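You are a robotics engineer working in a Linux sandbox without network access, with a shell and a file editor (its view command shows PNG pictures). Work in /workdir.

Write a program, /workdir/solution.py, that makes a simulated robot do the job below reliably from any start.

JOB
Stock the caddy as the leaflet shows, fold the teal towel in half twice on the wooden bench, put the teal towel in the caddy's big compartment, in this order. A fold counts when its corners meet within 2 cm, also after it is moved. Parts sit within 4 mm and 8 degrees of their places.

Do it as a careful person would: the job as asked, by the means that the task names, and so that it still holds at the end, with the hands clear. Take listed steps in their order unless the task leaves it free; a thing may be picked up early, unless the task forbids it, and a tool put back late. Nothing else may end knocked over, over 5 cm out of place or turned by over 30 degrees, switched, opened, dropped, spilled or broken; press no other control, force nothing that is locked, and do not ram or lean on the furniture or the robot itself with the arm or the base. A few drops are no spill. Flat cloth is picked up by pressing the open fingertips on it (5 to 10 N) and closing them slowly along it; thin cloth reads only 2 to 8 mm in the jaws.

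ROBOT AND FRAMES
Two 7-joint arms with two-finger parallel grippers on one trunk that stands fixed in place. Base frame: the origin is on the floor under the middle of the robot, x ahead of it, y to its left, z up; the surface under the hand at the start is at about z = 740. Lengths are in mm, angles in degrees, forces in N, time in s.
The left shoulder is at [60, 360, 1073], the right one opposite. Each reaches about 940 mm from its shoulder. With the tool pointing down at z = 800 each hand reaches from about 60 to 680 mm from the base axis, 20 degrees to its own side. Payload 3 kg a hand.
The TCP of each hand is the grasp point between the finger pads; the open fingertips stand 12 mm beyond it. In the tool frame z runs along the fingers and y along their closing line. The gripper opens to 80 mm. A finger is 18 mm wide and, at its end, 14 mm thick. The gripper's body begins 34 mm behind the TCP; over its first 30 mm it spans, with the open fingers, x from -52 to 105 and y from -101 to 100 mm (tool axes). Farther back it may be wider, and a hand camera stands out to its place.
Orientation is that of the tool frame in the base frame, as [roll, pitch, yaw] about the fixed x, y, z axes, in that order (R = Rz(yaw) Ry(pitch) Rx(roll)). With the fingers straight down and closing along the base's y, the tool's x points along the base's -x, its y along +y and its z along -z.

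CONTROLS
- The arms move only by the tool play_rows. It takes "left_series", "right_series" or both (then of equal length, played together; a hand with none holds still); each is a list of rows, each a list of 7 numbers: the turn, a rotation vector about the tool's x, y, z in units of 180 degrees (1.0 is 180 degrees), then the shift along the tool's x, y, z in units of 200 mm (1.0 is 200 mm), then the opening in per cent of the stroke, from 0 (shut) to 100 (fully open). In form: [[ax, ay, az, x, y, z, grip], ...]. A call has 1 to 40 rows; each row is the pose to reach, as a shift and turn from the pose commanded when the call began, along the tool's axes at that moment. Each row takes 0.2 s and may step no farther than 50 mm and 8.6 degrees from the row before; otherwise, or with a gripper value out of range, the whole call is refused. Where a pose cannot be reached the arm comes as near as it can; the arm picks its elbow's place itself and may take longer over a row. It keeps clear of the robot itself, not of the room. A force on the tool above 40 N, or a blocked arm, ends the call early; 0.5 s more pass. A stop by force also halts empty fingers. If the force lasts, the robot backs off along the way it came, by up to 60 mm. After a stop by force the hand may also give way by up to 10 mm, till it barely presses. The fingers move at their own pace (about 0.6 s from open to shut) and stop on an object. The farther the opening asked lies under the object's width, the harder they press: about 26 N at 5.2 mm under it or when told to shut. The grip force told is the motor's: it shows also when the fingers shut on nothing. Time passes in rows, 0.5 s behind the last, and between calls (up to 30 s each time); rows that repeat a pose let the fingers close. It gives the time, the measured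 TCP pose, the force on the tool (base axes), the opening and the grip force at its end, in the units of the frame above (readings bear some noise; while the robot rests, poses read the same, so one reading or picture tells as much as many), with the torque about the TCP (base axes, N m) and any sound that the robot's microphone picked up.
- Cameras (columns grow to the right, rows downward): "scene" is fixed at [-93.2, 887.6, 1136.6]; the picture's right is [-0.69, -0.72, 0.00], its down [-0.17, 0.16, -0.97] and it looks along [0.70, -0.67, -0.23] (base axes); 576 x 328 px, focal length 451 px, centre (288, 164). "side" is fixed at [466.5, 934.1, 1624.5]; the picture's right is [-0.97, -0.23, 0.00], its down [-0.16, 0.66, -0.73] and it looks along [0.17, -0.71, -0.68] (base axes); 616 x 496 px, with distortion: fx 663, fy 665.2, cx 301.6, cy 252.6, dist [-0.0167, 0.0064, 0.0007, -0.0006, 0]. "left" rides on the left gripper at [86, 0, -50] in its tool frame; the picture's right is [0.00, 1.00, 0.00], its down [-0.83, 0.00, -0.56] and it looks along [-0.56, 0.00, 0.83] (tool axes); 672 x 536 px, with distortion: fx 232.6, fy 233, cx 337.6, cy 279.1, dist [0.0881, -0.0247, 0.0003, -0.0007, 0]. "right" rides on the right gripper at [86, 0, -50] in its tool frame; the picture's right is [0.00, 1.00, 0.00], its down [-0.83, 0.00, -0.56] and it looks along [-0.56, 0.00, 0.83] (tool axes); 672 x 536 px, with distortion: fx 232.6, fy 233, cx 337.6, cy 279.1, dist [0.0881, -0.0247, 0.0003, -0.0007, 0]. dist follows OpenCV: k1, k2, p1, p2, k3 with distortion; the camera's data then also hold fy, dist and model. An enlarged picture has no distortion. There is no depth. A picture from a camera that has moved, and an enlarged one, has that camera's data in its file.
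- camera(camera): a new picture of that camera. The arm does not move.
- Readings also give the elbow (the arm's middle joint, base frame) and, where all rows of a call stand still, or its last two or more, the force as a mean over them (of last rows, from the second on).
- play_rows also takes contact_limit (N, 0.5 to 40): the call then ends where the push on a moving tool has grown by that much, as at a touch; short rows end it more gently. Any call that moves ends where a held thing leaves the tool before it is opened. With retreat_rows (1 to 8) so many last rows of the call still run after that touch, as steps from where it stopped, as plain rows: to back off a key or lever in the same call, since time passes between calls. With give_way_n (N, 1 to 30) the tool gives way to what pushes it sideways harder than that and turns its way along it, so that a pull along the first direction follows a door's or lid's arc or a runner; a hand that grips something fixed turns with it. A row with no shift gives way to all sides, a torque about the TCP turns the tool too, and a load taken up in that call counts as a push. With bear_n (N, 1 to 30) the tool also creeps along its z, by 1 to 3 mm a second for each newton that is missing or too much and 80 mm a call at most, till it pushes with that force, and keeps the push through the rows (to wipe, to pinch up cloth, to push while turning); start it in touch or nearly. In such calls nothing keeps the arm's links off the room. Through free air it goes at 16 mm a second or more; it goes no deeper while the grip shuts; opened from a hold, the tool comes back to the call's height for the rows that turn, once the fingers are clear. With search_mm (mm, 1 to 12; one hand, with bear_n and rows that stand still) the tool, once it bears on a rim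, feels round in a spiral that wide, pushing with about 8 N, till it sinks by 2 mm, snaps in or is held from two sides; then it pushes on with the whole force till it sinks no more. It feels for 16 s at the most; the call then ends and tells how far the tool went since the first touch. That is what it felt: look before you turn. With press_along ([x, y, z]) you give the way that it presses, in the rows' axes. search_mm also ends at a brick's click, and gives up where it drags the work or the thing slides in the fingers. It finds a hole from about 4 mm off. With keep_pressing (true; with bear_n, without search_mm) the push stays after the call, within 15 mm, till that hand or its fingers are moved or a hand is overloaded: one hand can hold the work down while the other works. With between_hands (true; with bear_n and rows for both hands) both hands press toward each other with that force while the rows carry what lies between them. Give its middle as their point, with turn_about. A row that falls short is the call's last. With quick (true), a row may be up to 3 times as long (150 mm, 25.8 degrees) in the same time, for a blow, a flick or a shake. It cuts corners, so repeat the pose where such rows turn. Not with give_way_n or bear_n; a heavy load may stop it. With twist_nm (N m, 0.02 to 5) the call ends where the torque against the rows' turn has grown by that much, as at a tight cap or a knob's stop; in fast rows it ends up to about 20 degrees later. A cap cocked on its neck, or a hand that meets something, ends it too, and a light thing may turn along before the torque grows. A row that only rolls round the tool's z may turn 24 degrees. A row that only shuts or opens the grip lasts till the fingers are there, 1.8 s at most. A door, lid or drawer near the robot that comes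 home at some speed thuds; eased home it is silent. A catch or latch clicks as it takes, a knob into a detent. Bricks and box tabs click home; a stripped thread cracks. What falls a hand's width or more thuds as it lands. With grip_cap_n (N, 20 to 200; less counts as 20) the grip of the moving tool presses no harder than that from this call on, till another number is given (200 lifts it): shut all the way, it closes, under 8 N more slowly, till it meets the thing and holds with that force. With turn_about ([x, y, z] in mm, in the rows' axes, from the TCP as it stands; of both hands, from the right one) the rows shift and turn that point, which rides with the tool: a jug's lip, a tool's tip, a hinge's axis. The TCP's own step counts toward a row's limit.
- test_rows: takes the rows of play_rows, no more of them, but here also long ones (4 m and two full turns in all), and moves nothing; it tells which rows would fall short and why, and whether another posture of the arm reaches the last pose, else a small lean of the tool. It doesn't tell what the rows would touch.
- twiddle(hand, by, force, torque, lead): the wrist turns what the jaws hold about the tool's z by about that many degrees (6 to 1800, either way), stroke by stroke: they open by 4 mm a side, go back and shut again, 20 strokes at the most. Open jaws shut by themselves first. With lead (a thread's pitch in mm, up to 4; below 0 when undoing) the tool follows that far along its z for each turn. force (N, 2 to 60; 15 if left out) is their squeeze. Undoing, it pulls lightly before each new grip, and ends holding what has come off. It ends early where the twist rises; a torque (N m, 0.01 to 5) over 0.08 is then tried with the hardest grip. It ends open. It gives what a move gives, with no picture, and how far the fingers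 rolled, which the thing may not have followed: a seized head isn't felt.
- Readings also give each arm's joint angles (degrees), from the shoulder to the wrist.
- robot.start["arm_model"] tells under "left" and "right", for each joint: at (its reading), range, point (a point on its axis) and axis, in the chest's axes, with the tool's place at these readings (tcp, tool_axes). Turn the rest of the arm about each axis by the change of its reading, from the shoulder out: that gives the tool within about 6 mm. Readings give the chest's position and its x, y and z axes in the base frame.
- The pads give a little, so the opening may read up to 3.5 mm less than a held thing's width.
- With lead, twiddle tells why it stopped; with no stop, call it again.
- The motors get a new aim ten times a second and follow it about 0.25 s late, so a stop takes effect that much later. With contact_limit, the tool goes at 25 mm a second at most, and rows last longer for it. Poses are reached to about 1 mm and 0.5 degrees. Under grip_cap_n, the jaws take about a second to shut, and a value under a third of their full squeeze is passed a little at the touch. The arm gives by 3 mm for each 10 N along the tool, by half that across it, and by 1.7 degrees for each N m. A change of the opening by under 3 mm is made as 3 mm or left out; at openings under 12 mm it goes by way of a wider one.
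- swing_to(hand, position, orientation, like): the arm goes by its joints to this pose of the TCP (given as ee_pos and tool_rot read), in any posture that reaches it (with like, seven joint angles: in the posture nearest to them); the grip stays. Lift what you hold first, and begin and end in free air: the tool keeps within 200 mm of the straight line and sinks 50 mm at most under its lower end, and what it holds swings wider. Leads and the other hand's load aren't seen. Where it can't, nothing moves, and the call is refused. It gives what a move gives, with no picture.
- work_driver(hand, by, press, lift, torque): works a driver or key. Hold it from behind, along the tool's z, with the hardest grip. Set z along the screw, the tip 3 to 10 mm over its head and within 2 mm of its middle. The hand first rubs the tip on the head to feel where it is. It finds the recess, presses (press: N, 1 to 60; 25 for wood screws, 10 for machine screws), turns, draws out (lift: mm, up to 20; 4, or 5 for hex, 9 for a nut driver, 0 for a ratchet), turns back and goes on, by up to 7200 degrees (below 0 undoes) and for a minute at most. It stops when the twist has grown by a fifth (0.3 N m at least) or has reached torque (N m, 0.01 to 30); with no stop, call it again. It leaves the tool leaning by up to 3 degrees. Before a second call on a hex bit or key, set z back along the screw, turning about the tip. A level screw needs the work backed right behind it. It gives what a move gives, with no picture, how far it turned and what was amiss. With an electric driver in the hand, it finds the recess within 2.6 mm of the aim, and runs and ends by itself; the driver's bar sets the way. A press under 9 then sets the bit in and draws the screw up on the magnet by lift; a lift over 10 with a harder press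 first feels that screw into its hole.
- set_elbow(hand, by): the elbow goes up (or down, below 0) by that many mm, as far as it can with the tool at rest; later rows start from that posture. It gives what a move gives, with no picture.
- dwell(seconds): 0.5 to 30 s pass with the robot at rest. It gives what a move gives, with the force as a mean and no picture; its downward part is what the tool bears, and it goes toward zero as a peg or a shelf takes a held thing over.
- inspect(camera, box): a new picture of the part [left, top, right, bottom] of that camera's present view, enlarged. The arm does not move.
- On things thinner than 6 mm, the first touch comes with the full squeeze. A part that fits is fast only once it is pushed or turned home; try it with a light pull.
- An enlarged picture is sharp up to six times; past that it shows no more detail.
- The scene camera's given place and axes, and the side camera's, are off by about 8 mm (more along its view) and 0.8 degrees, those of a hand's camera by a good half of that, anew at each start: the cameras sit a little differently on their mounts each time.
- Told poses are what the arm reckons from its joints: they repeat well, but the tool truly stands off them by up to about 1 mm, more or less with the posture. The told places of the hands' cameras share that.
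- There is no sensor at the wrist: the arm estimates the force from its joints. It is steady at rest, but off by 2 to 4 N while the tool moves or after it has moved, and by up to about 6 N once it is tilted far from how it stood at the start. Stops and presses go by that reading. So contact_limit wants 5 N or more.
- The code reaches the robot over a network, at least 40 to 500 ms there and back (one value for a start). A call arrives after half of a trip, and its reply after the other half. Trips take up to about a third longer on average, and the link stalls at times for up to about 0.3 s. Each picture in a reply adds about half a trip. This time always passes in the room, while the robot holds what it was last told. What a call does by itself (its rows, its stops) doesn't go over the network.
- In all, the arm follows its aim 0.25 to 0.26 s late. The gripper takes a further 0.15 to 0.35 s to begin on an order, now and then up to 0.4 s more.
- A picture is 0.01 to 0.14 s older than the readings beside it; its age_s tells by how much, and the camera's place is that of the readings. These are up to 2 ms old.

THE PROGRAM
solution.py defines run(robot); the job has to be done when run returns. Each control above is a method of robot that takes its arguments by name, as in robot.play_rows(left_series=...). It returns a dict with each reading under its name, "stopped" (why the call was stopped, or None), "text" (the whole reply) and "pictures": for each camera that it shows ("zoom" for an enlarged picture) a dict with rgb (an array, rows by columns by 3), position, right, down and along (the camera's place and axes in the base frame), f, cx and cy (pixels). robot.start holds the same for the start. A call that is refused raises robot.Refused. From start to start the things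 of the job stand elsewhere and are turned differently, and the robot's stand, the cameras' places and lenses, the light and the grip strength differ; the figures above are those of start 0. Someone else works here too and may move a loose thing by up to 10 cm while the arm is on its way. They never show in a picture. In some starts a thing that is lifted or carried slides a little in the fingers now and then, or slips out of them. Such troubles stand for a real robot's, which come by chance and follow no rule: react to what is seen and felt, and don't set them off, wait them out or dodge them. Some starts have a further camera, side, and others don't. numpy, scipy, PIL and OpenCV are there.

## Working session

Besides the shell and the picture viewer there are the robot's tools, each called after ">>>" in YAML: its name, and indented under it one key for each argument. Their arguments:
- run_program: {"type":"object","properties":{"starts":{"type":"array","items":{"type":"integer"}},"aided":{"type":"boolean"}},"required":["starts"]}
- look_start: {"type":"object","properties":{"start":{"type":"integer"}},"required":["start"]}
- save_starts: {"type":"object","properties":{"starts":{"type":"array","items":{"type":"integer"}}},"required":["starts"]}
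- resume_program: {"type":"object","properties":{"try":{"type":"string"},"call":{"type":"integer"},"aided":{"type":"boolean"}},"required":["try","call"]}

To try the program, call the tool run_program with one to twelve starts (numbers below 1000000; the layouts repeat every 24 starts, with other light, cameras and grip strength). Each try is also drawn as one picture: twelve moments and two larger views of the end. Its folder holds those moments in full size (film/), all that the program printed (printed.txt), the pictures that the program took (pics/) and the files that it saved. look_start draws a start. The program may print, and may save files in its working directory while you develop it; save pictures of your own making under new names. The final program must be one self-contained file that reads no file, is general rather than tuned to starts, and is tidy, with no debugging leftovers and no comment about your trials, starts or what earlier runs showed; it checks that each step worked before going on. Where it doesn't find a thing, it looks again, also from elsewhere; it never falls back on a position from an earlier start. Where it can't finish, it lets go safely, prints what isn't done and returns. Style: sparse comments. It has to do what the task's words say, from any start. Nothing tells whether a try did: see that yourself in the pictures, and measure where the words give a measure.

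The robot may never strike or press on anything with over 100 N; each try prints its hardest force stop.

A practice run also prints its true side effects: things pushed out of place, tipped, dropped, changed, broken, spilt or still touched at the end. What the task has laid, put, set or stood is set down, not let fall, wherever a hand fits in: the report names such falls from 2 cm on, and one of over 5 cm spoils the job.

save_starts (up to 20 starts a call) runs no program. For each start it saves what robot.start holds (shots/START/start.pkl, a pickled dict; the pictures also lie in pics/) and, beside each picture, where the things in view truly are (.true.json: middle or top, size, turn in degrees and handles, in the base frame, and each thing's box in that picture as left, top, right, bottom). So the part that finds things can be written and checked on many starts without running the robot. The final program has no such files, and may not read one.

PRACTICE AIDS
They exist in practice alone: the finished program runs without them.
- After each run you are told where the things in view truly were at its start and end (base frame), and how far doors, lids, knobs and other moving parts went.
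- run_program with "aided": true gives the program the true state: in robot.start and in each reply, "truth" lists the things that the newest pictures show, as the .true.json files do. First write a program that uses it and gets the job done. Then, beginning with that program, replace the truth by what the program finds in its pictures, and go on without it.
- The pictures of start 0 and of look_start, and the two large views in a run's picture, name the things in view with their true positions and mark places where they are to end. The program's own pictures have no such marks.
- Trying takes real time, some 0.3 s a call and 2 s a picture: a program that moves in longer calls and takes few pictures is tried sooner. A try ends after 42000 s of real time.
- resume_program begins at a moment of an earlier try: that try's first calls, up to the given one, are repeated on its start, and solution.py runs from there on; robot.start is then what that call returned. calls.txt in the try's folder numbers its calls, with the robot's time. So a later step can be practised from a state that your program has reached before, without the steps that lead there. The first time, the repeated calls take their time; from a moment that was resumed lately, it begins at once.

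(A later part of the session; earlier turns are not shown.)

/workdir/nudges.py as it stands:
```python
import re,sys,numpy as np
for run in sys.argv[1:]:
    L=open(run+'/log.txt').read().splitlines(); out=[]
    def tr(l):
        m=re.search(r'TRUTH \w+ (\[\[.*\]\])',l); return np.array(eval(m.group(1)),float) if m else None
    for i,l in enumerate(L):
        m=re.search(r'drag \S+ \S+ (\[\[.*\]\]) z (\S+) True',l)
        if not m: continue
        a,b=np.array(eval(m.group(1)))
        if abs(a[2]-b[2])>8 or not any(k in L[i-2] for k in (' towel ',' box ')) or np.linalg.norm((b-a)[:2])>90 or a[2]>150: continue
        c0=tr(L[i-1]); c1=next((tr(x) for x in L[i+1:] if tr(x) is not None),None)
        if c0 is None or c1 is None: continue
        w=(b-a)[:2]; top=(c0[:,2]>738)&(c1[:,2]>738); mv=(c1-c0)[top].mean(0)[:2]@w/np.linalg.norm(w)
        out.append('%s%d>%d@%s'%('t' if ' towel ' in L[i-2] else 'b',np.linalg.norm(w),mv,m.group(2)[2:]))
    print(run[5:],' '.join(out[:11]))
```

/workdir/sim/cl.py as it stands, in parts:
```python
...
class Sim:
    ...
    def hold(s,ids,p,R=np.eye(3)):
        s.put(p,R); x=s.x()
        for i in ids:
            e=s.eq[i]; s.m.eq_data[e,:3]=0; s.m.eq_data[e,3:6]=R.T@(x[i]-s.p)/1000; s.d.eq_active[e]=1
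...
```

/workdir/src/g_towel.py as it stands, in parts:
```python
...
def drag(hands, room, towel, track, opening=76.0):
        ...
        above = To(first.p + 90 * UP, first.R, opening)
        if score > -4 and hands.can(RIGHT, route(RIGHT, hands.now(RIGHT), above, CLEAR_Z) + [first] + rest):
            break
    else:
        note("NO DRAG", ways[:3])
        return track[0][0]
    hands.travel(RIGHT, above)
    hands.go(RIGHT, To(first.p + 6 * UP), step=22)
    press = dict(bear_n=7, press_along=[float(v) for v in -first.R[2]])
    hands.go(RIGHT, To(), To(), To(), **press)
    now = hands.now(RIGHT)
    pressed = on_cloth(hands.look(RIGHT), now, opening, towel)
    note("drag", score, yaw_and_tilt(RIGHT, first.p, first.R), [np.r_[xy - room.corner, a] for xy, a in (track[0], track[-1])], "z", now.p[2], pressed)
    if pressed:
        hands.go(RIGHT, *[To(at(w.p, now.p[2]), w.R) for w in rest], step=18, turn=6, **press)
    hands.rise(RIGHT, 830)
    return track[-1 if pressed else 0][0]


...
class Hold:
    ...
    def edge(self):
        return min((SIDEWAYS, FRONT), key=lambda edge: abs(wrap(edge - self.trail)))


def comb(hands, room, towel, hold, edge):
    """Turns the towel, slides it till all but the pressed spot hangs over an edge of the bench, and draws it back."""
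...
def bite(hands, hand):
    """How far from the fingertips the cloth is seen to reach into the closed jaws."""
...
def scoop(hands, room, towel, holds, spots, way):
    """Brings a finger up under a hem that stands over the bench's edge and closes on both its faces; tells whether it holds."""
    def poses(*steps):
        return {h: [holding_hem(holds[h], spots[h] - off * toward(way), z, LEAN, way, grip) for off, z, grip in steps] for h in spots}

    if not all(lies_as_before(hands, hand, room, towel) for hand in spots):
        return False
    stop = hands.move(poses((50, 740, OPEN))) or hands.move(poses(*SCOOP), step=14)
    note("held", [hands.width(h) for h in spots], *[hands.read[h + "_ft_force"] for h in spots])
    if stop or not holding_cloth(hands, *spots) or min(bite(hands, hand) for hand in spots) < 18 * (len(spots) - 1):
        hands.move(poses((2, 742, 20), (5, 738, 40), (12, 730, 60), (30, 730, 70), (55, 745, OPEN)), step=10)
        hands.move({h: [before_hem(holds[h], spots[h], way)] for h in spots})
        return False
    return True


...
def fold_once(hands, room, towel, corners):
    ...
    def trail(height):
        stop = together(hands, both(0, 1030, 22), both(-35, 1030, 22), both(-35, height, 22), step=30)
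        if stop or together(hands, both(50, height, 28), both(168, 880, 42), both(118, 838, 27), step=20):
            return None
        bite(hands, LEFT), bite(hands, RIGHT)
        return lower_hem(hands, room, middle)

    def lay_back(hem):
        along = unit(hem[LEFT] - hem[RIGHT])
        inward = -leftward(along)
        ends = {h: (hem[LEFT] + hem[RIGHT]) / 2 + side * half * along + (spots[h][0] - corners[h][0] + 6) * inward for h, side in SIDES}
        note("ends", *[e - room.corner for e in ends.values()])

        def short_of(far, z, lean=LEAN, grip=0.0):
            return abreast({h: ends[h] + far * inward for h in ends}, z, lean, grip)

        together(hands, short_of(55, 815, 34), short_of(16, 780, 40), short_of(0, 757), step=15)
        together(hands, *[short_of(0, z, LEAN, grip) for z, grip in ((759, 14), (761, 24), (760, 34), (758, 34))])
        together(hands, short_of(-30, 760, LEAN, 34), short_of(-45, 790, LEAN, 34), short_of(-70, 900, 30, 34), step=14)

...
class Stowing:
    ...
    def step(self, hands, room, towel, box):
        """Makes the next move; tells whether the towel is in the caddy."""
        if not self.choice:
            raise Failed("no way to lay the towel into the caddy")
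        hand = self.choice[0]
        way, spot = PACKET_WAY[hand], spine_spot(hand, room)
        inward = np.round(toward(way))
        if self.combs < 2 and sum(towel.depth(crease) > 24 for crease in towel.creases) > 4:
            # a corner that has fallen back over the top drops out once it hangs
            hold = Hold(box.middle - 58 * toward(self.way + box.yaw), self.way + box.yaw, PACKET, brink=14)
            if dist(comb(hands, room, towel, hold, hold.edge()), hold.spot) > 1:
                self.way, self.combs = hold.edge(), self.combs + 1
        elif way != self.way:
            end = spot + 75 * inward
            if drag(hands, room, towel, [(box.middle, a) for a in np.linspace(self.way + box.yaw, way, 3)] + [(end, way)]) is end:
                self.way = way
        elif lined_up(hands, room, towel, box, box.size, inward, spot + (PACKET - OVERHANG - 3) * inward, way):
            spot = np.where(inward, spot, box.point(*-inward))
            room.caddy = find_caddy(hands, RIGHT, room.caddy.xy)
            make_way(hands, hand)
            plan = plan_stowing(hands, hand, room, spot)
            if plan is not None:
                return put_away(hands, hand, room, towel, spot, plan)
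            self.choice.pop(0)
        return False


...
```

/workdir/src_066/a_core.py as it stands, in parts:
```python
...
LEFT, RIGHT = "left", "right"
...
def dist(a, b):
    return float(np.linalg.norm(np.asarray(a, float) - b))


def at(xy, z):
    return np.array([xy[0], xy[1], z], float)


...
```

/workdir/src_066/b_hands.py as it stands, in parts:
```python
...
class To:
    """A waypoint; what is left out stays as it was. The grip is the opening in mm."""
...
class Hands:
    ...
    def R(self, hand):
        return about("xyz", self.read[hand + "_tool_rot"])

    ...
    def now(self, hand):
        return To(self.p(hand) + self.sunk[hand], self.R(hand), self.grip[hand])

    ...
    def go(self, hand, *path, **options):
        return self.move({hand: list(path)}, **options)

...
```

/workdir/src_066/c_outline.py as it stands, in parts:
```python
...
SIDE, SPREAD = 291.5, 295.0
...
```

```bash
cd /workdir && python3 - <<'EOF'
p='src/g_towel.py'; s=open(p).read()
s=s.replace('''    press = dict(bear_n=7, press_along=[float(v) for v in -first.R[2]])
    hands.go(RIGHT, To(), To(), To(), **press)
''','''    press = dict(bear_n=9, press_along=[float(v) for v in -first.R[2]])
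    hands.go(RIGHT, *[To()] * 7, **press)
''')
s=s.replace('''        hands.go(RIGHT, *[To(at(w.p, now.p[2]), w.R) for w in rest], step=18, turn=6, **press)
''','''        step = np.clip(max(dist(w.p, first.p) for w in rest) / 4, 6, 18)
        hands.go(RIGHT, To(), To(), *[To(at(w.p, now.p[2]), w.R) for w in rest], step=step, turn=6, **press)
''')
s=s.replace('''        ends = {h: (hem[LEFT] + hem[RIGHT]) / 2 + side * half * along + (spots''','''        # the upper layer is laid a little to the left: it gains as much on the inside of the second fold
        ends = {h: (hem[LEFT] + hem[RIGHT]) / 2 + (side * half + 2.5) * along + (spots''')
s=s.replace('''            if dist(comb(hands, room, towel, hold, hold.edge()), hold.spot) > 1:
                self.way, self.combs = hold.edge(), self.combs + 1
''','''            self.combs += 1
            if dist(comb(hands, room, towel, hold, hold.edge()), hold.spot) > 1:
                self.way = hold.edge()
''')
s=s.replace("        bite(hands, LEFT), bite(hands, RIGHT)\n","")
s=s.replace("< 18 * (len(spots) - 1):","< 18:")
open(p,'w').write(s)
EOF
./build.sh q19.py && cp -r src src_067
```

```text
(no output)
```

>>> run_program:
  starts: [144,147,149,155,157,159,160,162,163,164,166,167]
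  aided: true

```text
start 144: the program ran to its end; ended at 635 s after 296 calls; force stops 0; side effects: none; picture: runs/067_start144/film.png
truly, at the start (base frame, mm): grey caddy middle [726.0, 94.0, 762.0], turned -110.0 degrees; green brush middle [652.0, 425.0, 758.0], turned -90.0 degrees; red brush middle [652.0, 385.0, 758.0], turned -90.0 degrees; yellow brush middle [652.0, 345.0, 758.0], turned -90.0 degrees; orange bottle middle [858.0, 419.0, 805.0], turned -90.0 degrees; blue bottle middle [858.0, 351.0, 805.0], turned -90.0 degrees; purple jar middle [784.0, 349.0, 768.0], turned -90.0 degrees; pink jar middle [784.0, 421.0, 768.0], turned -90.0 degrees; teal towel middle [691.0, -304.0, 759.0], its own corners [[695.0, -267.0, 742.0], [781.0, -342.0, 741.0], [719.0, -344.0, 783.0], [552.0, -250.0, 741.0]], 34% lying open; wooden bench top [930.0, 150.0, 740.0], turned -90.0 degrees; caddy's big compartment top [712.0, 136.0, 744.0], turned -110.0 degrees; white drying tray middle [730.0, 385.0, 749.0], turned -90.0 degrees
truly, at the end (base frame, mm): grey caddy middle [708.0, 94.0, 762.0], turned -110.0 degrees; green brush middle [792.0, 16.0, 821.0], turned -146.0 degrees; red brush middle [824.0, 100.0, 821.0], turned -118.0 degrees; yellow brush middle [808.0, 58.0, 821.0], turned -157.0 degrees; orange bottle middle [771.0, -45.0, 805.0], turned -61.0 degrees; blue bottle middle [845.0, 160.0, 805.0], turned -131.0 degrees; purple jar middle [688.0, -14.0, 768.0], turned -92.0 degrees; pink jar middle [599.0, 20.0, 768.0], turned -163.0 degrees; teal towel middle [699.0, 147.0, 749.0], its own corners [[752.0, 63.0, 745.0], [736.0, 59.0, 750.0], [734.0, 54.0, 748.0], [737.0, 58.0, 746.0]], 28% lying open; wooden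 bench top [930.0, 150.0, 740.0], turned -90.0 degrees; caddy's big compartment top [693.0, 137.0, 744.0], turned -110.0 degrees; white drying tray middle [730.0, 384.0, 749.0], turned -90.0 degrees; caddy leaflet middle [1059.0, 86.0, 873.0], turned -90.0 degrees
Done: the caddy is stocked, and the towel lies folded in its big compartment.

start 147: the program ran to its end; ended at 541 s after 272 calls; force stops 0; side effects: none; picture: runs/067_start147/film.png
truly, at the start (base frame, mm): grey caddy middle [744.0, 43.0, 762.0], turned 105.0 degrees; green brush middle [652.0, 375.0, 758.0], turned -90.0 degrees; red brush middle [652.0, 335.0, 758.0], turned -90.0 degrees; yellow brush middle [652.0, 295.0, 758.0], turned -90.0 degrees; orange bottle middle [859.0, 420.0, 801.0], turned -21.0 degrees; blue bottle middle [846.0, 293.0, 805.0], turned 167.0 degrees; purple jar middle [784.0, 299.0, 768.0], turned -90.0 degrees; pink jar middle [784.0, 371.0, 768.0], turned -90.0 degrees; teal towel middle [671.0, -364.0, 758.0], its own corners [[691.0, -338.0, 741.0], [738.0, -435.0, 741.0], [688.0, -403.0, 791.0], [577.0, -263.0, 741.0]], 29% lying open; wooden bench top [930.0, 100.0, 740.0], turned -90.0 degrees; caddy's big compartment top [780.0, 16.0, 744.0], turned 105.0 degrees; white drying tray middle [730.0, 335.0, 749.0], turned -90.0 degrees
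truly, at the end (base frame, mm): grey caddy middle [744.0, 44.0, 762.0], turned 105.0 degrees; green brush middle [629.0, 59.0, 821.0], turned -91.0 degrees; red brush middle [652.0, -28.0, 821.0], turned 145.0 degrees; yellow brush middle [641.0, 16.0, 821.0], turned -93.0 degrees; orange bottle middle [613.0, 119.0, 805.0], turned -48.0 degrees; blue bottle middle [670.0, -88.0, 805.0], turned 118.0 degrees; purple jar middle [697.0, 144.0, 768.0], turned -149.0 degrees; pink jar middle [790.0, 169.0, 768.0], turned -106.0 degrees; teal towel middle [775.0, 33.0, 748.0], its own corners [[862.0, -10.0, 745.0], [862.0, -12.0, 749.0], [861.0, -19.0, 748.0], [857.0, -14.0, 746.0]], 27% lying open; wooden bench top [930.0, 100.0, 740.0], turned -90.0 degrees; caddy's big compartment top [780.0, 17.0, 744.0], turned 105.0 degrees; caddy leaflet middle [1032.0, 83.0, 873.0], turned -88.0 degrees; white drying tray middle [730.0, 335.0, 749.0], turned -90.0 degrees
Done: the caddy is stocked, and the towel lies folded in its big compartment.

start 149: the program ran to its end; ended at 688 s after 405 calls; force stops 0; side effects: none; picture: runs/067_start149/film.png
truly, at the start (base frame, mm): grey caddy middle [735.0, -21.0, 762.0], turned -162.0 degrees; green brush middle [652.0, 275.0, 758.0], turned -90.0 degrees; red brush middle [652.0, 235.0, 758.0], turned -90.0 degrees; yellow brush middle [652.0, 195.0, 758.0], turned -90.0 degrees; orange bottle middle [821.0, 391.0, 801.0], turned 63.0 degrees; blue bottle middle [858.0, 201.0, 805.0], turned -90.0 degrees; purple jar middle [784.0, 199.0, 768.0], turned -90.0 degrees; pink jar middle [784.0, 271.0, 768.0], turned -90.0 degrees; teal towel middle [710.0, -462.0, 763.0], its own corners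 [[725.0, -443.0, 741.0], [760.0, -536.0, 741.0], [735.0, -498.0, 793.0], [600.0, -396.0, 741.0]], 26% lying open; wooden bench top [930.0, 0.0, 740.0], turned -90.0 degrees; caddy's big compartment top [759.0, 17.0, 744.0], turned -162.0 degrees; white drying tray middle [730.0, 235.0, 749.0], turned -90.0 degrees
truly, at the end (base frame, mm): grey caddy middle [714.0, -21.0, 762.0], turned -162.0 degrees; green brush middle [705.0, -136.0, 821.0], turned -163.0 degrees; red brush middle [791.0, -109.0, 821.0], turned -150.0 degrees; yellow brush middle [748.0, -122.0, 821.0], turned 177.0 degrees; orange bottle middle [644.0, -157.0, 805.0], turned -34.0 degrees; blue bottle middle [851.0, -90.0, 805.0], turned -100.0 degrees; purple jar middle [619.0, -73.0, 768.0], turned -61.0 degrees; pink jar middle [588.0, 17.0, 768.0], turned -175.0 degrees; teal towel middle [725.0, 16.0, 750.0], its own corners [[797.0, 82.0, 749.0], [794.0, 85.0, 745.0], [786.0, 88.0, 745.0], [790.0, 83.0, 750.0]], 25% lying open; wooden bench top [930.0, 0.0, 740.0], turned -90.0 degrees; caddy's big compartment top [739.0, 17.0, 744.0], turned -162.0 degrees; white drying tray middle [730.0, 234.0, 749.0], turned -90.0 degrees; caddy leaflet middle [1045.0, 12.0, 873.0], turned -88.0 degrees
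Done: the caddy is stocked, and the towel lies folded in its big compartment.

start 155: the program ran to its end; ended at 467 s after 265 calls; force stops 0; side effects: none; picture: runs/067_start155/film.png
truly, at the start (base frame, mm): grey caddy middle [736.0, -32.0, 762.0], turned 68.0 degrees; green brush middle [652.0, 325.0, 758.0], turned -90.0 degrees; red brush middle [652.0, 285.0, 758.0], turned -90.0 degrees; yellow brush middle [652.0, 245.0, 758.0], turned -90.0 degrees; orange bottle middle [880.0, 420.0, 801.0], turned 165.0 degrees; blue bottle middle [859.0, 260.0, 805.0], turned -90.0 degrees; purple jar middle [784.0, 249.0, 768.0], turned -90.0 degrees; pink jar middle [784.0, 321.0, 768.0], turned -90.0 degrees; teal towel middle [685.0, -424.0, 759.0], its own corners [[706.0, -407.0, 741.0], [684.0, -512.0, 741.0], [671.0, -486.0, 798.0], [615.0, -300.0, 741.0]], 28% lying open; wooden bench top [930.0, 50.0, 740.0], turned -90.0 degrees; caddy's big compartment top [749.0, -75.0, 744.0], turned 68.0 degrees; white drying tray middle [730.0, 285.0, 749.0], turned -90.0 degrees
truly, at the end (base frame, mm): grey caddy middle [736.0, -32.0, 762.0], turned 68.0 degrees; green brush middle [654.0, 51.0, 821.0], turned -163.0 degrees; red brush middle [620.0, -33.0, 821.0], turned -129.0 degrees; yellow brush middle [637.0, 9.0, 821.0], turned -144.0 degrees; orange bottle middle [678.0, 108.0, 805.0], turned 121.0 degrees; blue bottle middle [596.0, -91.0, 805.0], turned -30.0 degrees; purple jar middle [758.0, 76.0, 768.0], turned 176.0 degrees; pink jar middle [848.0, 39.0, 768.0], turned -38.0 degrees; teal towel middle [758.0, -62.0, 748.0], its own corners [[802.0, -147.0, 745.0], [802.0, -151.0, 751.0], [798.0, -155.0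, 749.0], [797.0, -150.0, 746.0]], 27% lying open; wooden bench top [930.0, 50.0, 740.0], turned -90.0 degrees; caddy's big compartment top [749.0, -75.0, 744.0], turned 68.0 degrees; white drying tray middle [730.0, 286.0, 749.0], turned -90.0 degrees
Done: the caddy is stocked, and the towel lies folded in its big compartment.

start 157: the program ran to its end; ended at 594 s after 321 calls; force stops 0; side effects: none; picture: runs/067_start157/film.png
truly, at the start (base frame, mm): grey caddy middle [702.0, 123.0, 762.0], turned -78.0 degrees; green brush middle [652.0, 425.0, 758.0], turned -90.0 degrees; red brush middle [652.0, 385.0, 758.0], turned -90.0 degrees; yellow brush middle [652.0, 345.0, 758.0], turned -90.0 degrees; orange bottle middle [853.0, 526.0, 801.0], turned 115.0 degrees; blue bottle middle [858.0, 351.0, 805.0], turned -90.0 degrees; purple jar middle [784.0, 349.0, 768.0], turned -90.0 degrees; pink jar middle [784.0, 421.0, 768.0], turned -90.0 degrees; teal towel middle [670.0, -253.0, 761.0], its own corners [[688.0, -242.0, 741.0], [750.0, -300.0, 741.0], [687.0, -294.0, 800.0], [565.0, -172.0, 741.0]], 29% lying open; wooden bench top [930.0, 150.0, 740.0], turned -90.0 degrees; caddy's big compartment top [668.0, 151.0, 744.0], turned -78.0 degrees
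truly, at the end (base frame, mm): grey caddy middle [696.0, 124.0, 762.0], turned -78.0 degrees; green brush middle [810.0, 103.0, 821.0], turned -100.0 degrees; red brush middle [791.0, 191.0, 821.0], turned -85.0 degrees; yellow brush middle [800.0, 147.0, 821.0], turned -123.0 degrees; orange bottle middle [823.0, 41.0, 805.0], turned 72.0 degrees; blue bottle middle [777.0, 254.0, 805.0], turned -98.0 degrees; purple jar middle [740.0, 23.0, 768.0], turned -43.0 degrees; pink jar middle [644.0, 3.0, 768.0], turned -127.0 degrees; teal towel middle [660.0, 164.0, 748.0], its own corners [[742.0, 107.0, 749.0], [742.0, 109.0, 747.0], [749.0, 117.0, 745.0], [739.0, 111.0, 751.0]], 28% lying open; wooden bench top [930.0, 150.0, 740.0], turned -90.0 degrees; caddy's big compartment top [661.0, 153.0, 744.0], turned -78.0 degrees; white drying tray middle [730.0, 385.0, 749.0], turned -90.0 degrees; caddy leaflet middle [1044.0, 278.0, 873.0], turned -97.0 degrees
Done: the caddy is stocked, and the towel lies folded in its big compartment.

start 159: the program ran to its end; ended at 525 s after 287 calls; force stops 0; side effects: none; picture: runs/067_start159/film.png
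truly, at the start (base frame, mm): grey caddy middle [738.0, -65.0, 762.0], turned 142.0 degrees; green brush middle [652.0, 275.0, 758.0], turned -90.0 degrees; red brush middle [652.0, 235.0, 758.0], turned -90.0 degrees; yellow brush middle [652.0, 195.0, 758.0], turned -90.0 degrees; orange bottle middle [932.0, 357.0, 801.0], turned -46.0 degrees; blue bottle middle [858.0, 201.0, 805.0], turned -90.0 degrees; purple jar middle [784.0, 199.0, 768.0], turned -90.0 degrees; pink jar middle [784.0, 271.0, 768.0], turned -90.0 degrees; teal towel middle [680.0, -484.0, 761.0], its own corners [[697.0, -478.0, 742.0], [758.0, -555.0, 741.0], [713.0, -519.0, 796.0], [566.0, -396.0, 741.0]], 30% lying open; wooden bench top [930.0, 0.0, 740.0], turned -90.0 degrees; caddy's big compartment top [782.0, -65.0, 744.0], turned 142.0 degrees; white drying tray middle [730.0, 235.0, 749.0], turned -90.0 degrees
truly, at the end (base frame, mm): grey caddy middle [738.0, -65.0, 762.0], turned 142.0 degrees; green brush middle [636.0, -121.0, 821.0], turned 140.0 degrees; red brush middle [707.0, -177.0, 821.0], turned -174.0 degrees; yellow brush middle [672.0, -149.0, 821.0], turned 158.0 degrees; orange bottle middle [587.0, -83.0, 805.0], turned -150.0 degrees; blue bottle middle [756.0, -216.0, 805.0], turned 122.0 degrees; purple jar middle [640.0, -14.0, 768.0], turned -111.0 degrees; pink jar middle [699.0, 62.0, 768.0], turned -72.0 degrees; teal towel middle [775.0, -54.0, 748.0], its own corners [[871.0, -36.0, 745.0], [871.0, -34.0, 750.0], [875.0, -41.0, 748.0], [872.0, -43.0, 746.0]], 27% lying open; wooden bench top [930.0, 0.0, 740.0], turned -90.0 degrees; caddy's big compartment top [782.0, -65.0, 744.0], turned 142.0 degrees; white drying tray middle [730.0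, 236.0, 749.0], turned -90.0 degrees; caddy leaflet middle [1070.0, 0.0, 873.0], turned -94.0 degrees
Done: the caddy is stocked, and the towel lies folded in its big compartment.

start 160: the program ran to its end; ended at 693 s after 359 calls; force stops 0; side effects: none; picture: runs/067_start160/film.png
truly, at the start (base frame, mm): grey caddy middle [730.0, -27.0, 762.0], turned 8.0 degrees; green brush middle [652.0, 325.0, 758.0], turned -90.0 degrees; red brush middle [652.0, 285.0, 758.0], turned -90.0 degrees; yellow brush middle [652.0, 245.0, 758.0], turned -90.0 degrees; orange bottle middle [858.0, 319.0, 805.0], turned -90.0 degrees; blue bottle middle [845.0, 202.0, 801.0], turned -33.0 degrees; purple jar middle [784.0, 249.0, 768.0], turned -90.0 degrees; pink jar middle [784.0, 321.0, 768.0], turned -90.0 degrees; teal towel middle [712.0, -384.0, 760.0], its own corners [[727.0, -360.0, 741.0], [802.0, -414.0, 754.0], [753.0, -421.0, 765.0], [597.0, -332.0, 741.0]], 31% lying open; wooden bench top [930.0, 50.0, 740.0], turned -90.0 degrees; caddy's big compartment top [699.0, -59.0, 744.0], turned 8.0 degrees
truly, at the end (base frame, mm): grey caddy middle [729.0, -27.0, 762.0], turned 8.0 degrees; green brush middle [759.0, 86.0, 821.0], turned -148.0 degrees; red brush middle [670.0, 73.0, 821.0], turned -153.0 degrees; yellow brush middle [715.0, 80.0, 821.0], turned -162.0 degrees; orange bottle middle [821.0, 94.0, 805.0], turned -89.0 degrees; blue bottle middle [608.0, 64.0, 805.0], turned -41.0 degrees; purple jar middle [834.0, 6.0, 768.0], turned -101.0 degrees; pink jar middle [845.0, -87.0, 768.0], turned -77.0 degrees; teal towel middle [691.0, -56.0, 748.0], its own corners [[749.0, 25.0, 749.0], [754.0, 22.0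, 748.0], [753.0, 21.0, 746.0], [748.0, 22.0, 745.0]], 27% lying open; wooden bench top [930.0, 50.0, 740.0], turned -90.0 degrees; caddy's big compartment top [698.0, -59.0, 744.0], turned 8.0 degrees; white drying tray middle [730.0, 285.0, 749.0], turned -90.0 degrees; caddy leaflet middle [1033.0, -7.0, 873.0], turned -84.0 degrees
Done: the caddy is stocked, and the towel lies folded in its big compartment.

start 162: the program ran to its end; ended at 532 s after 291 calls; force stops 0; side effects: none; picture: runs/067_start162/film.png
truly, at the start (base frame, mm): grey caddy middle [738.0, -57.0, 762.0], turned 124.0 degrees; green brush middle [652.0, 275.0, 758.0], turned -90.0 degrees; red brush middle [652.0, 235.0, 758.0], turned -90.0 degrees; yellow brush middle [652.0, 195.0, 758.0], turned -90.0 degrees; orange bottle middle [839.0, 383.0, 801.0], turned 124.0 degrees; blue bottle middle [858.0, 201.0, 805.0], turned -90.0 degrees; purple jar middle [784.0, 199.0, 768.0], turned -90.0 degrees; pink jar middle [784.0, 271.0, 768.0], turned -90.0 degrees; teal towel middle [714.0, -494.0, 761.0], its own corners [[724.0, -475.0, 741.0], [807.0, -534.0, 741.0], [747.0, -526.0, 787.0], [582.0, -445.0, 741.0]], 31% lying open; wooden bench top [930.0, 0.0, 740.0], turned -90.0 degrees; caddy's big compartment top [780.0, -70.0, 744.0], turned 124.0 degrees; white drying tray middle [730.0, 235.0, 749.0], turned -90.0 degrees
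truly, at the end (base frame, mm): grey caddy middle [737.0, -56.0, 762.0], turned 124.0 degrees; green brush middle [623.0, -78.0, 821.0], turned -94.0 degrees; red brush middle [674.0, -152.0, 821.0], turned 167.0 degrees; yellow brush middle [649.0, -115.0, 821.0], turned -104.0 degrees; orange bottle middle [588.0, -27.0, 805.0], turned 77.0 degrees; blue bottle middle [708.0, -204.0, 805.0], turned -5.0 degrees; purple jar middle [661.0, 24.0, 768.0], turned -144.0 degrees; pink jar middle [739.0, 78.0, 768.0], turned -87.0 degrees; teal towel middle [773.0, -54.0, 748.0], its own corners [[869.0, -68.0, 745.0], [872.0, -66.0, 748.0], [871.0, -76.0, 749.0], [867.0, -75.0, 746.0]], 28% lying open; wooden bench top [930.0, 0.0, 740.0], turned -90.0 degrees; caddy's big compartment top [780.0, -69.0, 744.0], turned 124.0 degrees; white drying tray middle [730.0, 235.0, 749.0], turned -90.0 degrees; caddy leaflet middle [1075.0, 64.0, 873.0], turned -98.0 degrees
Done: the caddy is stocked, and the towel lies folded in its big compartment.

start 163: the program ran to its end; ended at 607 s after 325 calls; force stops 0; side effects: none; picture: runs/067_start163/film.png
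truly, at the start (base frame, mm): grey caddy middle [731.0, 67.0, 762.0], turned -169.0 degrees; green brush middle [652.0, 375.0, 758.0], turned -90.0 degrees; red brush middle [652.0, 335.0, 758.0], turned -90.0 degrees; yellow brush middle [652.0, 295.0, 758.0], turned -90.0 degrees; orange bottle middle [858.0, 369.0, 805.0], turned -90.0 degrees; blue bottle middle [861.0, 312.0, 805.0], turned -123.0 degrees; purple jar middle [784.0, 299.0, 768.0], turned -90.0 degrees; pink jar middle [784.0, 371.0, 768.0], turned -90.0 degrees; teal towel middle [672.0, -261.0, 761.0], its own corners [[682.0, -240.0, 741.0], [732.0, -328.0, 741.0], [714.0, -281.0, 787.0], [559.0, -172.0, 741.0]], 28% lying open; wooden bench top [930.0, 100.0, 740.0], turned -90.0 degrees; caddy's big compartment top [760.0, 101.0, 744.0], turned -169.0 degrees; white drying tray middle [730.0, 335.0, 749.0], turned -90.0 degrees
truly, at the end (base frame, mm): grey caddy middle [694.0, 66.0, 762.0], turned -169.0 degrees; green brush middle [671.0, -47.0, 821.0], turned -168.0 degrees; red brush middle [759.0, -29.0, 821.0], turned -155.0 degrees; yellow brush middle [715.0, -39.0, 821.0], turned -152.0 degrees; orange bottle middle [609.0, -59.0, 805.0], turned -110.0 degrees; blue bottle middle [821.0, -18.0, 805.0], turned 124.0 degrees; purple jar middle [593.0, 26.0, 768.0], turned -99.0 degrees; pink jar middle [574.0, 121.0, 768.0], turned -44.0 degrees; teal towel middle [707.0, 98.0, 748.0], its own corners [[760.0, 180.0, 754.0], [766.0, 179.0, 754.0], [764.0, 179.0, 746.0], [759.0, 180.0, 745.0]], 27% lying open; wooden bench top [930.0, 100.0, 740.0], turned -90.0 degrees; caddy's big compartment top [723.0, 101.0, 744.0], turned -169.0 degrees; white drying tray middle [730.0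, 335.0, 749.0], turned -90.0 degrees; caddy leaflet middle [1045.0, 128.0, 873.0], turned -81.0 degrees
Done: the caddy is stocked, and the towel lies folded in its big compartment.

start 164: the program ran to its end; ended at 497 s after 277 calls; force stops 0; side effects: none; picture: runs/067_start164/film.png
truly, at the start (base frame, mm): grey caddy middle [748.0, 154.0, 762.0], turned -124.0 degrees; green brush middle [652.0, 475.0, 758.0], turned -90.0 degrees; red brush middle [652.0, 435.0, 758.0], turned -90.0 degrees; yellow brush middle [652.0, 395.0, 758.0], turned -90.0 degrees; orange bottle middle [855.0, 454.0, 805.0], turned -99.0 degrees; blue bottle middle [858.0, 401.0, 805.0], turned -90.0 degrees; purple jar middle [784.0, 399.0, 768.0], turned -90.0 degrees; pink jar middle [784.0, 471.0, 768.0], turned -90.0 degrees; teal towel middle [675.0, -214.0, 759.0], its own corners [[693.0, -212.0, 741.0], [728.0, -285.0, 741.0], [655.0, -281.0, 775.0], [610.0, -79.0, 741.0]], 32% lying open; wooden bench top [930.0, 200.0, 740.0], turned -90.0 degrees; caddy's big compartment top [744.0, 199.0, 744.0], turned -124.0 degrees
truly, at the end (base frame, mm): grey caddy middle [748.0, 154.0, 762.0], turned -124.0 degrees; green brush middle [813.0, 57.0, 821.0], turned -130.0 degrees; red brush middle [862.0, 132.0, 821.0], turned -132.0 degrees; yellow brush middle [837.0, 95.0, 821.0], turned -118.0 degrees; orange bottle middle [777.0, 5.0, 805.0], turned -77.0 degrees; blue bottle middle [897.0, 186.0, 805.0], turned 165.0 degrees; purple jar middle [705.0, 53.0, 768.0], turned -100.0 degrees; pink jar middle [624.0, 107.0, 768.0], turned -168.0 degrees; teal towel middle [735.0, 184.0, 748.0], its own corners [[709.0, 278.0, 745.0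], [716.0, 277.0, 749.0], [717.0, 283.0, 747.0], [715.0, 278.0, 746.0]], 27% lying open; wooden bench top [930.0, 200.0, 740.0], turned -90.0 degrees; caddy's big compartment top [744.0, 199.0, 744.0], turned -124.0 degrees; white drying tray middle [730.0, 435.0, 749.0], turned -90.0 degrees; caddy leaflet middle [1063.0, 181.0, 873.0], turned -90.0 degrees
Done: the caddy is stocked, and the towel lies folded in its big compartment.

start 166: the program ran to its end; ended at 624 s after 319 calls; force stops 0; side effects: none; picture: runs/067_start166/film.png
truly, at the start (base frame, mm): grey caddy middle [702.0, 162.0, 762.0], turned -80.0 degrees; green brush middle [652.0, 475.0, 758.0], turned -90.0 degrees; red brush middle [652.0, 435.0, 758.0], turned -90.0 degrees; yellow brush middle [652.0, 395.0, 758.0], turned -90.0 degrees; orange bottle middle [825.0, 577.0, 801.0], turned 90.0 degrees; blue bottle middle [858.0, 401.0, 805.0], turned -90.0 degrees; purple jar middle [784.0, 399.0, 768.0], turned -90.0 degrees; pink jar middle [784.0, 471.0, 768.0], turned -90.0 degrees; teal towel middle [669.0, -221.0, 759.0], its own corners [[694.0, -191.0, 741.0], [755.0, -284.0, 741.0], [635.0, -312.0, 767.0], [578.0, -135.0, 741.0]], 35% lying open; wooden bench top [930.0, 200.0, 740.0], turned -90.0 degrees; caddy's big compartment top [668.0, 192.0, 744.0], turned -80.0 degrees; white drying tray middle [730.0, 435.0, 749.0], turned -90.0 degrees
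truly, at the end (base frame, mm): grey caddy middle [701.0, 162.0, 762.0], turned -80.0 degrees; green brush middle [815.0, 136.0, 821.0], turned -124.0 degrees; red brush middle [798.0, 225.0, 821.0], turned -82.0 degrees; yellow brush middle [806.0, 181.0, 821.0], turned -131.0 degrees; orange bottle middle [825.0, 73.0, 805.0], turned 36.0 degrees; blue bottle middle [787.0, 287.0, 805.0], turned -108.0 degrees; purple jar middle [739.0, 59.0, 768.0], turned -78.0 degrees; pink jar middle [645.0, 43.0, 768.0], turned -127.0 degrees; teal towel middle [666.0, 204.0, 749.0], its own corners [[748.0, 145.0, 749.0], [740.0, 143.0, 747.0], [749.0, 150.0, 745.0], [741.0, 147.0, 751.0]], 27% lying open; wooden bench top [930.0, 200.0, 740.0], turned -90.0 degrees; caddy's big compartment top [668.0, 192.0, 744.0], turned -80.0 degrees; white drying tray middle [731.0, 434.0, 749.0], turned -90.0 degrees; caddy leaflet middle [1060.0, 193.0, 873.0], turned -84.0 degrees
Done: the caddy is stocked, and the towel lies folded in its big compartment.

start 167: the program ran to its end; ended at 769 s after 413 calls; force stops 0; side effects: none; picture: runs/067_start167/film.png
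truly, at the start (base frame, mm): grey caddy middle [761.0, -15.0, 762.0], turned 80.0 degrees; green brush middle [652.0, 325.0, 758.0], turned -90.0 degrees; red brush middle [652.0, 285.0, 758.0], turned -90.0 degrees; yellow brush middle [652.0, 245.0, 758.0], turned -90.0 degrees; orange bottle middle [858.0, 319.0, 805.0], turned -90.0 degrees; blue bottle middle [858.0, 251.0, 805.0], turned -90.0 degrees; purple jar middle [784.0, 249.0, 768.0], turned -90.0 degrees; pink jar middle [784.0, 321.0, 768.0], turned -90.0 degrees; teal towel middle [675.0, -389.0, 760.0], its own corners [[693.0, -357.0, 744.0], [747.0, -450.0, 741.0], [688.0, -429.0, 793.0], [582.0, -299.0, 741.0]], 30% lying open; wooden bench top [930.0, 50.0, 740.0], turned -90.0 degrees; caddy's big compartment top [783.0, -55.0, 744.0], turned 80.0 degrees
truly, at the end (base frame, mm): grey caddy middle [761.0, -14.0, 762.0], turned 80.0 degrees; green brush middle [664.0, 49.0, 821.0], turned -124.0 degrees; red brush middle [648.0, -39.0, 821.0], turned -152.0 degrees; yellow brush middle [656.0, 5.0, 821.0], turned 175.0 degrees; orange bottle middle [675.0, 111.0, 805.0], turned -118.0 degrees; blue bottle middle [637.0, -101.0, 805.0], turned -50.0 degrees; purple jar middle [761.0, 96.0, 768.0], turned 171.0 degrees; pink jar middle [854.0, 79.0, 768.0], turned -158.0 degrees; teal towel middle [787.0, -38.0, 748.0], its own corners [[853.0, -114.0, 751.0], [844.0, -121.0, 748.0], [843.0, -120.0, 746.0], [842.0, -112.0, 745.0]], 28% lying open; wooden bench top [930.0, 50.0, 740.0], turned -90.0 degrees; caddy's big compartment top [783.0, -54.0, 744.0], turned 80.0 degrees; caddy leaflet middle [1045.0, 58.0, 873.0], turned -91.0 degrees; white drying tray middle [734.0, 287.0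, 749.0], turned -91.0 degrees
Done: the caddy is stocked, and the towel lies folded in its big compartment.
```

```bash
cd /workdir; python3 signed.py runs/067_*; python3 nudges.py runs/067_*; for r in runs/067_*; do echo ${r:5} $(grep GAPS $r/log.txt | cut -d' ' -f4-) located $(grep -c located $r/log.txt) missed $(grep -c MISSED $r/log.txt) stopped $(grep -c stopped $r/log.txt) drags $(grep -c " drag " $r/log.txt) refused $(grep " drag " $r/log.txt | grep -c False) spread $(grep -c "SPREAD" $r/log.txt) f2 $(grep -c FOLD2 $r/log.txt); done
```

```text
 144 F2   0/ -2   6/ -2   0/ -2 z 5 | pre   2/  5   5/  8  -2/  8 z 5 | l t  0 side    0 z 779 [4.6] | end   9/ 12  14/ 13   9/ 13 z 5
 147 F2  -2/  0   7/  1   3/ -1 z 4 | pre  -2/  0   7/  0   3/ -1 z 4 | r t-18 side -180 z 797 [6.4] | end   2/  5   8/  3   1/  0 z 4
 149 F2  -1/ -4   5/  2  -1/  3 z 5 | pre   0/ -3   5/  2  -4/  1 z 5 | r t-18 side  168 z 782 [6.8] | end   7/  3  10/  7   3/  5 z 5
 155 F2   0/  0   7/  1   2/  1 z 5 | pre   0/  0   6/  0   1/  0 z 6 | r t-18 side -180 z 797 [4.6] | end   4/  3   8/  0   3/ -1 z 6
 157 F2   0/  1   6/  3   0/  2 z 4 | pre  -1/  4   1/  8  -7/  7 z 5 | l t  0 side    0 z 779 [5.3] | end   6/  8   8/  8   3/ 11 z 6
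 159 F2  -2/ -3   4/ -3  -3/ -6 z 5 | pre  -2/ -3   3/ -4  -4/ -6 z 4 | r t  0 side -180 z 780 [7] | end   5/  4   6/  1  -1/ -1 z 5
 160 F2   6/  0   6/  0   1/ -2 z 4 | pre   6/  0   6/  0   0/ -2 z 4 | r t-18 side    0 z 781 [6.5] | end   4/  2   5/  0   1/ -1 z 4
 162 F2   0/  1   4/  0  -1/  0 z 6 | pre  -1/  0   4/  0  -1/ -2 z 6 | r t  0 side -180 z 780 [5] | end   4/  5   7/  2   0/ -3 z 4
 163 F2   1/  0   4/  3  -4/  2 z10 | pre   0/  1   3/  4  -5/  2 z10 | l t  0 side -180 z 780 [4.4] | end   4/  1   6/  2   0/  0 z 9
 164 F2  -3/  0   9/  3   2/  1 z 7 | pre  -2/  0  10/  4   2/  3 z 7 | l t  0 side -180 z 780 [4.8] | end   3/  4   8/  3   2/  5 z 4
 166 F2  -2/  4   3/  0  -3/  3 z 6 | pre  -3/  4   2/  0  -4/  3 z 6 | l t  0 side    0 z 779 [5.9] | end   5/ 10   4/  1   1/  8 z 6
 167 F2   3/ -2   7/ -1   0/ -3 z 6 | pre   1/ -3   7/ -2   0/ -5 z 6 | r t-18 side  180 z 797 [6.8] | end   7/ -2   8/ -3   0/-11 z 6
067_start144 t30>26@0.8 b52>51@1.4 b26>24@3.3
067_start147 t29>23@0.5 b57>54@1.2
067_start149 t33>28@0.0 b25>25@2.9 b24>24@3.4
067_start155 t28>24@0.8 b69>67@1.5
067_start157 t31>27@0.9 b60>59@1.4 b22>21@3.5
067_start159 t20>15@1.2
067_start160 t31>27@0.9 b57>55@1.6
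067_start162 t22>19@0.9 b54>53@1.6
067_start163 t27>22@0.6 b68>67@1.1 b25>23@3.4
067_start164 t28>27@0.5 b57>54@1.3 b24>25@3.3
067_start166 t77>70@9.9 b57>51@0.7 b27>28@3.0
067_start167 t32>28@0.7 b60>60@1.4
067_start144 [4,5,6,16,17,20] located 0 missed 0 stopped 0 drags 7 refused 0 spread 1 f2 1
067_start147 [4,6,6,7,7,10] located 0 missed 0 stopped 0 drags 5 refused 0 spread 1 f2 1
067_start149 [6,7,7,8,9,13] located 1 missed 1 stopped 0 drags 10 refused 0 spread 1 f2 1
067_start155 [6,6,6,7,7,10] located 0 missed 0 stopped 0 drags 5 refused 0 spread 1 f2 1
067_start157 [3,5,5,11,13,13] located 0 missed 0 stopped 0 drags 11 refused 0 spread 1 f2 1
067_start159 [4,5,7,7,8,10] located 0 missed 0 stopped 1 drags 5 refused 0 spread 1 f2 1
067_start160 [2,5,5,6,6,7] located 1 missed 0 stopped 2 drags 6 refused 0 spread 1 f2 1
067_start162 [5,5,7,9,10,10] located 0 missed 0 stopped 1 drags 5 refused 0 spread 1 f2 1
067_start163 [5,6,8,9,9,11] located 0 missed 0 stopped 0 drags 10 refused 0 spread 1 f2 1
067_start164 [3,5,6,6,8,10] located 0 missed 0 stopped 0 drags 6 refused 0 spread 1 f2 1
067_start166 [6,6,8,8,10,12] located 1 missed 0 stopped 0 drags 9 refused 1 spread 1 f2 1
067_start167 [2,8,10,12,13,13] located 6 missed 4 stopped 5 drags 6 refused 0 spread 1 f2 1
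```

```bash
cd /workdir && for s in 144 157; do grep -v " test " runs/067_start$s/log.txt | grep -A22 FOLD2 | cut -c1-150 | head -24; echo; done; grep -v " test " runs/067_start167/log.txt | grep -v "TRUE\|TRUTH" | sed -n '1,200p' | grep -n "MISSED\|located\|STOCKED\|stopped\|transfer" | cut -c1-170 | head -50
```

```text
245 499.1 FOLD2
247 501.1   TRUTH right [[45,268,741],[43,269,746],[43,274,744],[43,268,743]] top 781.0 open 0.26
247 501.1 ways left [11.7,10.9,10.8,9.8,8.9]
247 501.1 ways right [2.8,0.1,-14.8,-15.3]
252 516.3   TRUTH right [[45,268,741],[44,269,746],[43,274,744],[43,268,743]] top 781.0 open 0.26
252 516.3 drag 9.0 [-89.5,0] [[117,141,90],[164,180,180]] z 756.6 True
256 528.3   TRUTH right [[31,100,741],[34,106,746],[26,107,744],[30,104,742]] top 768.0 open 0.27
261 540.8   TRUTH right [[31,101,741],[34,107,746],[26,107,744],[30,104,742]] top 769.0 open 0.27
261 540.8 drag 8.0 [181,0] [[102,179,181],[76,250,0]] z 753.3 True
266 554.5   TRUTH right [[147,331,741],[145,323,746],[152,322,744],[148,326,742]] top 768.0 open 0.27
266 554.5 box [76,253] 1.5 [154,152] 95.6 way [-25.3,-4.6]
271 561.8   TRUTH right [[147,331,741],[145,323,746],[152,322,744],[149,326,742]] top 768.0 open 0.27
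271 561.8 drag 10.0 [1.5,0] [[76,253,2],[50,250,0]] z 753.3 True
275 568.0   TRUTH right [[123,327,741],[121,319,746],[128,319,744],[125,322,742]] top 768.0 open 0.28
275 568.0 box [51,250] 0.0 [154,152] 96.0 way [-0,0]
277 571.6   TRUTH right [[123,327,741],[121,319,746],[128,319,744],[125,322,742]] top 768.0 open 0.28
277 571.6 caddy votes 5.9
278 577.8 ways left [11.7,10.9,10.8,9.8,8.9]
279 577.8 stow left 0 11.7 [711,184,779] 0.0 0.3 0.3
281 589.8   TRUTH left [[123,327,741],[121,319,746],[128,319,744],[125,322,742]] top 768.0 open 0.28
281 589.8 as before left 276 97.8
283 596.6 held [4.6] [3.3,0.7,3.9]
284 596.6   TRUTH left [[116,327,741],[114,319,746],[121,319,744],[117,322,742]] top 768.0 open 0.25

271 476.9 FOLD2
273 478.6   TRUTH right [[48,275,744],[45,268,743],[44,269,741],[46,269,745]] top 776.0 open 0.26
273 478.6 ways left [11.8,10.9,10.8,9.8,8.9]
273 478.6 ways right [9.1,8.9,8.2,8.1,8.1]
278 494.4   TRUTH right [[49,275,744],[45,268,743],[44,269,741],[46,268,745]] top 768.0 open 0.26
278 494.4 drag 9.0 [-90,0] [[115,140,90],[164,180,180]] z 755.9 True
282 504.8   TRUTH right [[22,114,744],[24,111,743],[23,107,741],[31,113,746]] top 754.0 open 0.27
287 515.4   TRUTH right [[22,114,745],[25,111,743],[23,107,741],[31,113,746]] top 755.0 open 0.27
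287 515.4 drag 8.0 [178,0] [[98,181,178],[76,250,0]] z 753.3 True
291 526.5   TRUTH right [[149,319,744],[147,322,743],[147,327,741],[140,319,746]] top 754.0 open 0.27
291 526.5 box [74,249] 1.0 [151,152] 98.0 way [-21,-0.1]
296 532.3   TRUTH right [[149,319,745],[147,322,743],[147,327,741],[141,320,747]] top 754.0 open 0.27
296 532.3 drag 10.0 [1,0] [[74,249,1],[52,250,0]] z 753.5 True
300 537.4   TRUTH right [[127,319,744],[125,323,743],[126,327,741],[119,320,746]] top 753.0 open 0.28
300 537.4 box [52,249] 0.9 [149,152] 97.9 way [1.1,-0.3]
302 540.7   TRUTH right [[127,319,744],[125,323,743],[126,327,741],[119,320,746]] top 753.0 open 0.28
302 540.7 caddy votes 5.9
303 546.1 ways left [11.8,10.9,10.8,9.8,8.9]
304 546.1 stow left 0 11.8 [649,202,779] 0.0 0.3 0.3
306 556.5   TRUTH left [[127,319,744],[125,323,743],[126,327,741],[119,320,746]] top 753.0 open 0.28
306 556.5 as before left 277 100.0
308 562.6 held [5.3] [3.2,-2.8,3.5]
309 562.6   TRUTH left [[119,318,744],[117,322,743],[117,326,741],[112,319,746]] top 774.0 open 0.26

14: 29  60.5 transfer left red 9.3 refused 0 grasp [653,285,762] [-0.5,-28] 0.0 place [647,-41,833] [-61.3,62]
24: 46  94.2 STOCKED red
25: 48  94.2 transfer left yellow 7.5 refused 0 grasp [653,245,762] [-0.4,-28] 0.0 place [655,3,833] [-58,62]
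35: 65 124.8 STOCKED yellow
36: 67 124.8 transfer left green 8.0 refused 0 grasp [654,325,762] [-0.5,-28] 0.0 place [664,48,833] [-63.4,62]
40: 75 136.7 stopped stopped in row 4 (left hand): the held thing left the tool; the commanded pose is now the measured one
51: 88 158.3 located green from [654,327] at [575,327,758] [10,-0.2,-0] 37.9
52: 90 158.3 transfer left green 2.2 refused 0 grasp [654,326,761] [-1,-28.2] 0.0 place [664,49,833] [-63.3,62]
62:107 198.8 STOCKED green
63:109 198.8 transfer left blue 13.6 refused 0 grasp [859,250,848] [-134,-15] 0.0 place [635,-102,846] [-92.8,-15]
73:126 228.8 STOCKED blue
74:128 228.8 transfer left orange 13.6 refused 0 grasp [860,318,848] [-21,15] 0.0 place [675,110,846] [-49.2,15]
84:145 256.2 STOCKED orange
85:147 256.2 transfer left pink 8.4 refused 0 grasp [785,322,787] [-93,30] 0.0 place [854,77,797] [-55.6,30]
89:155 268.9 stopped stopped in row 6 (left hand): the held thing left the tool; the commanded pose is now the measured one
98:168 291.2 located pink from [791,305] at [704,248,764] [-2.4,9.7,0.3] 34.9
99:170 291.2 transfer left pink 10.3 refused 0 grasp [694,290,765] [104,-46] 0.0 place [855,77,797] [-64.6,42]
101:176 318.3 MISSED 47.2 [0.2,-0.1,-0.4]
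110:192 345.4 located pink from [694,288] at [711,248,764] [-2.7,9.6,0.3] 34.2
111:194 345.4 transfer left pink 4.3 refused 0 grasp [700,290,765] [106,-47] 0.0 place [855,77,797] [-64.6,42]
113:199 365.8 stopped stopped in row 4 (left hand): the force on the tool changed by as much as was asked; the commanded pose now lies on the row's line, as far along as 
114:199 365.8 MISSED 56.2 [0.4,0.3,9.8]
123:215 391.9 located pink from [699,289] at [712,248,763] [-2.7,9.6,0.3] 34.5
124:217 391.9 transfer left pink 3.2 refused 0 grasp [700,290,764] [-74.1,26.5] 0.0 place [855,77,787] [106,-62]
126:221 406.7 stopped stopped in row 4 (left hand): the force on the tool changed by as much as was asked; the commanded pose now lies on the row's line, as far along as 
127:221 406.7 MISSED 56.2 [0.3,-0,9]
136:237 430.9 located pink from [701,286] at [712,248,764] [-2.7,9.6,0.3] 34.3
137:239 430.9 transfer left pink -1.7 refused 0 grasp [700,290,765] [106,-46] 0.0 place [855,77,797] [-64.6,42]
139:244 451.5 stopped stopped in row 4 (left hand): the force on the tool changed by as much as was asked; the commanded pose now lies on the row's line, as far along as 
148:258 476.9 STOCKED pink
149:260 476.9 transfer left purple 10.5 refused 0 grasp [788,249,787] [-62.7,0] 0.0 place [760,96,797] [-38.6,0]
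151:265 486.6 MISSED 0.0 [-0.5,0.3,-0.9]
159:281 512.5 located purple from [797,257] at [856,309,743] [0,0,10] 30.7
160:283 512.5 transfer left purple 10.7 refused 0 grasp [856,309,786] [-30.7,15] 0.0 place [761,95,792] [-129,15]
170:300 551.2 STOCKED purple
```

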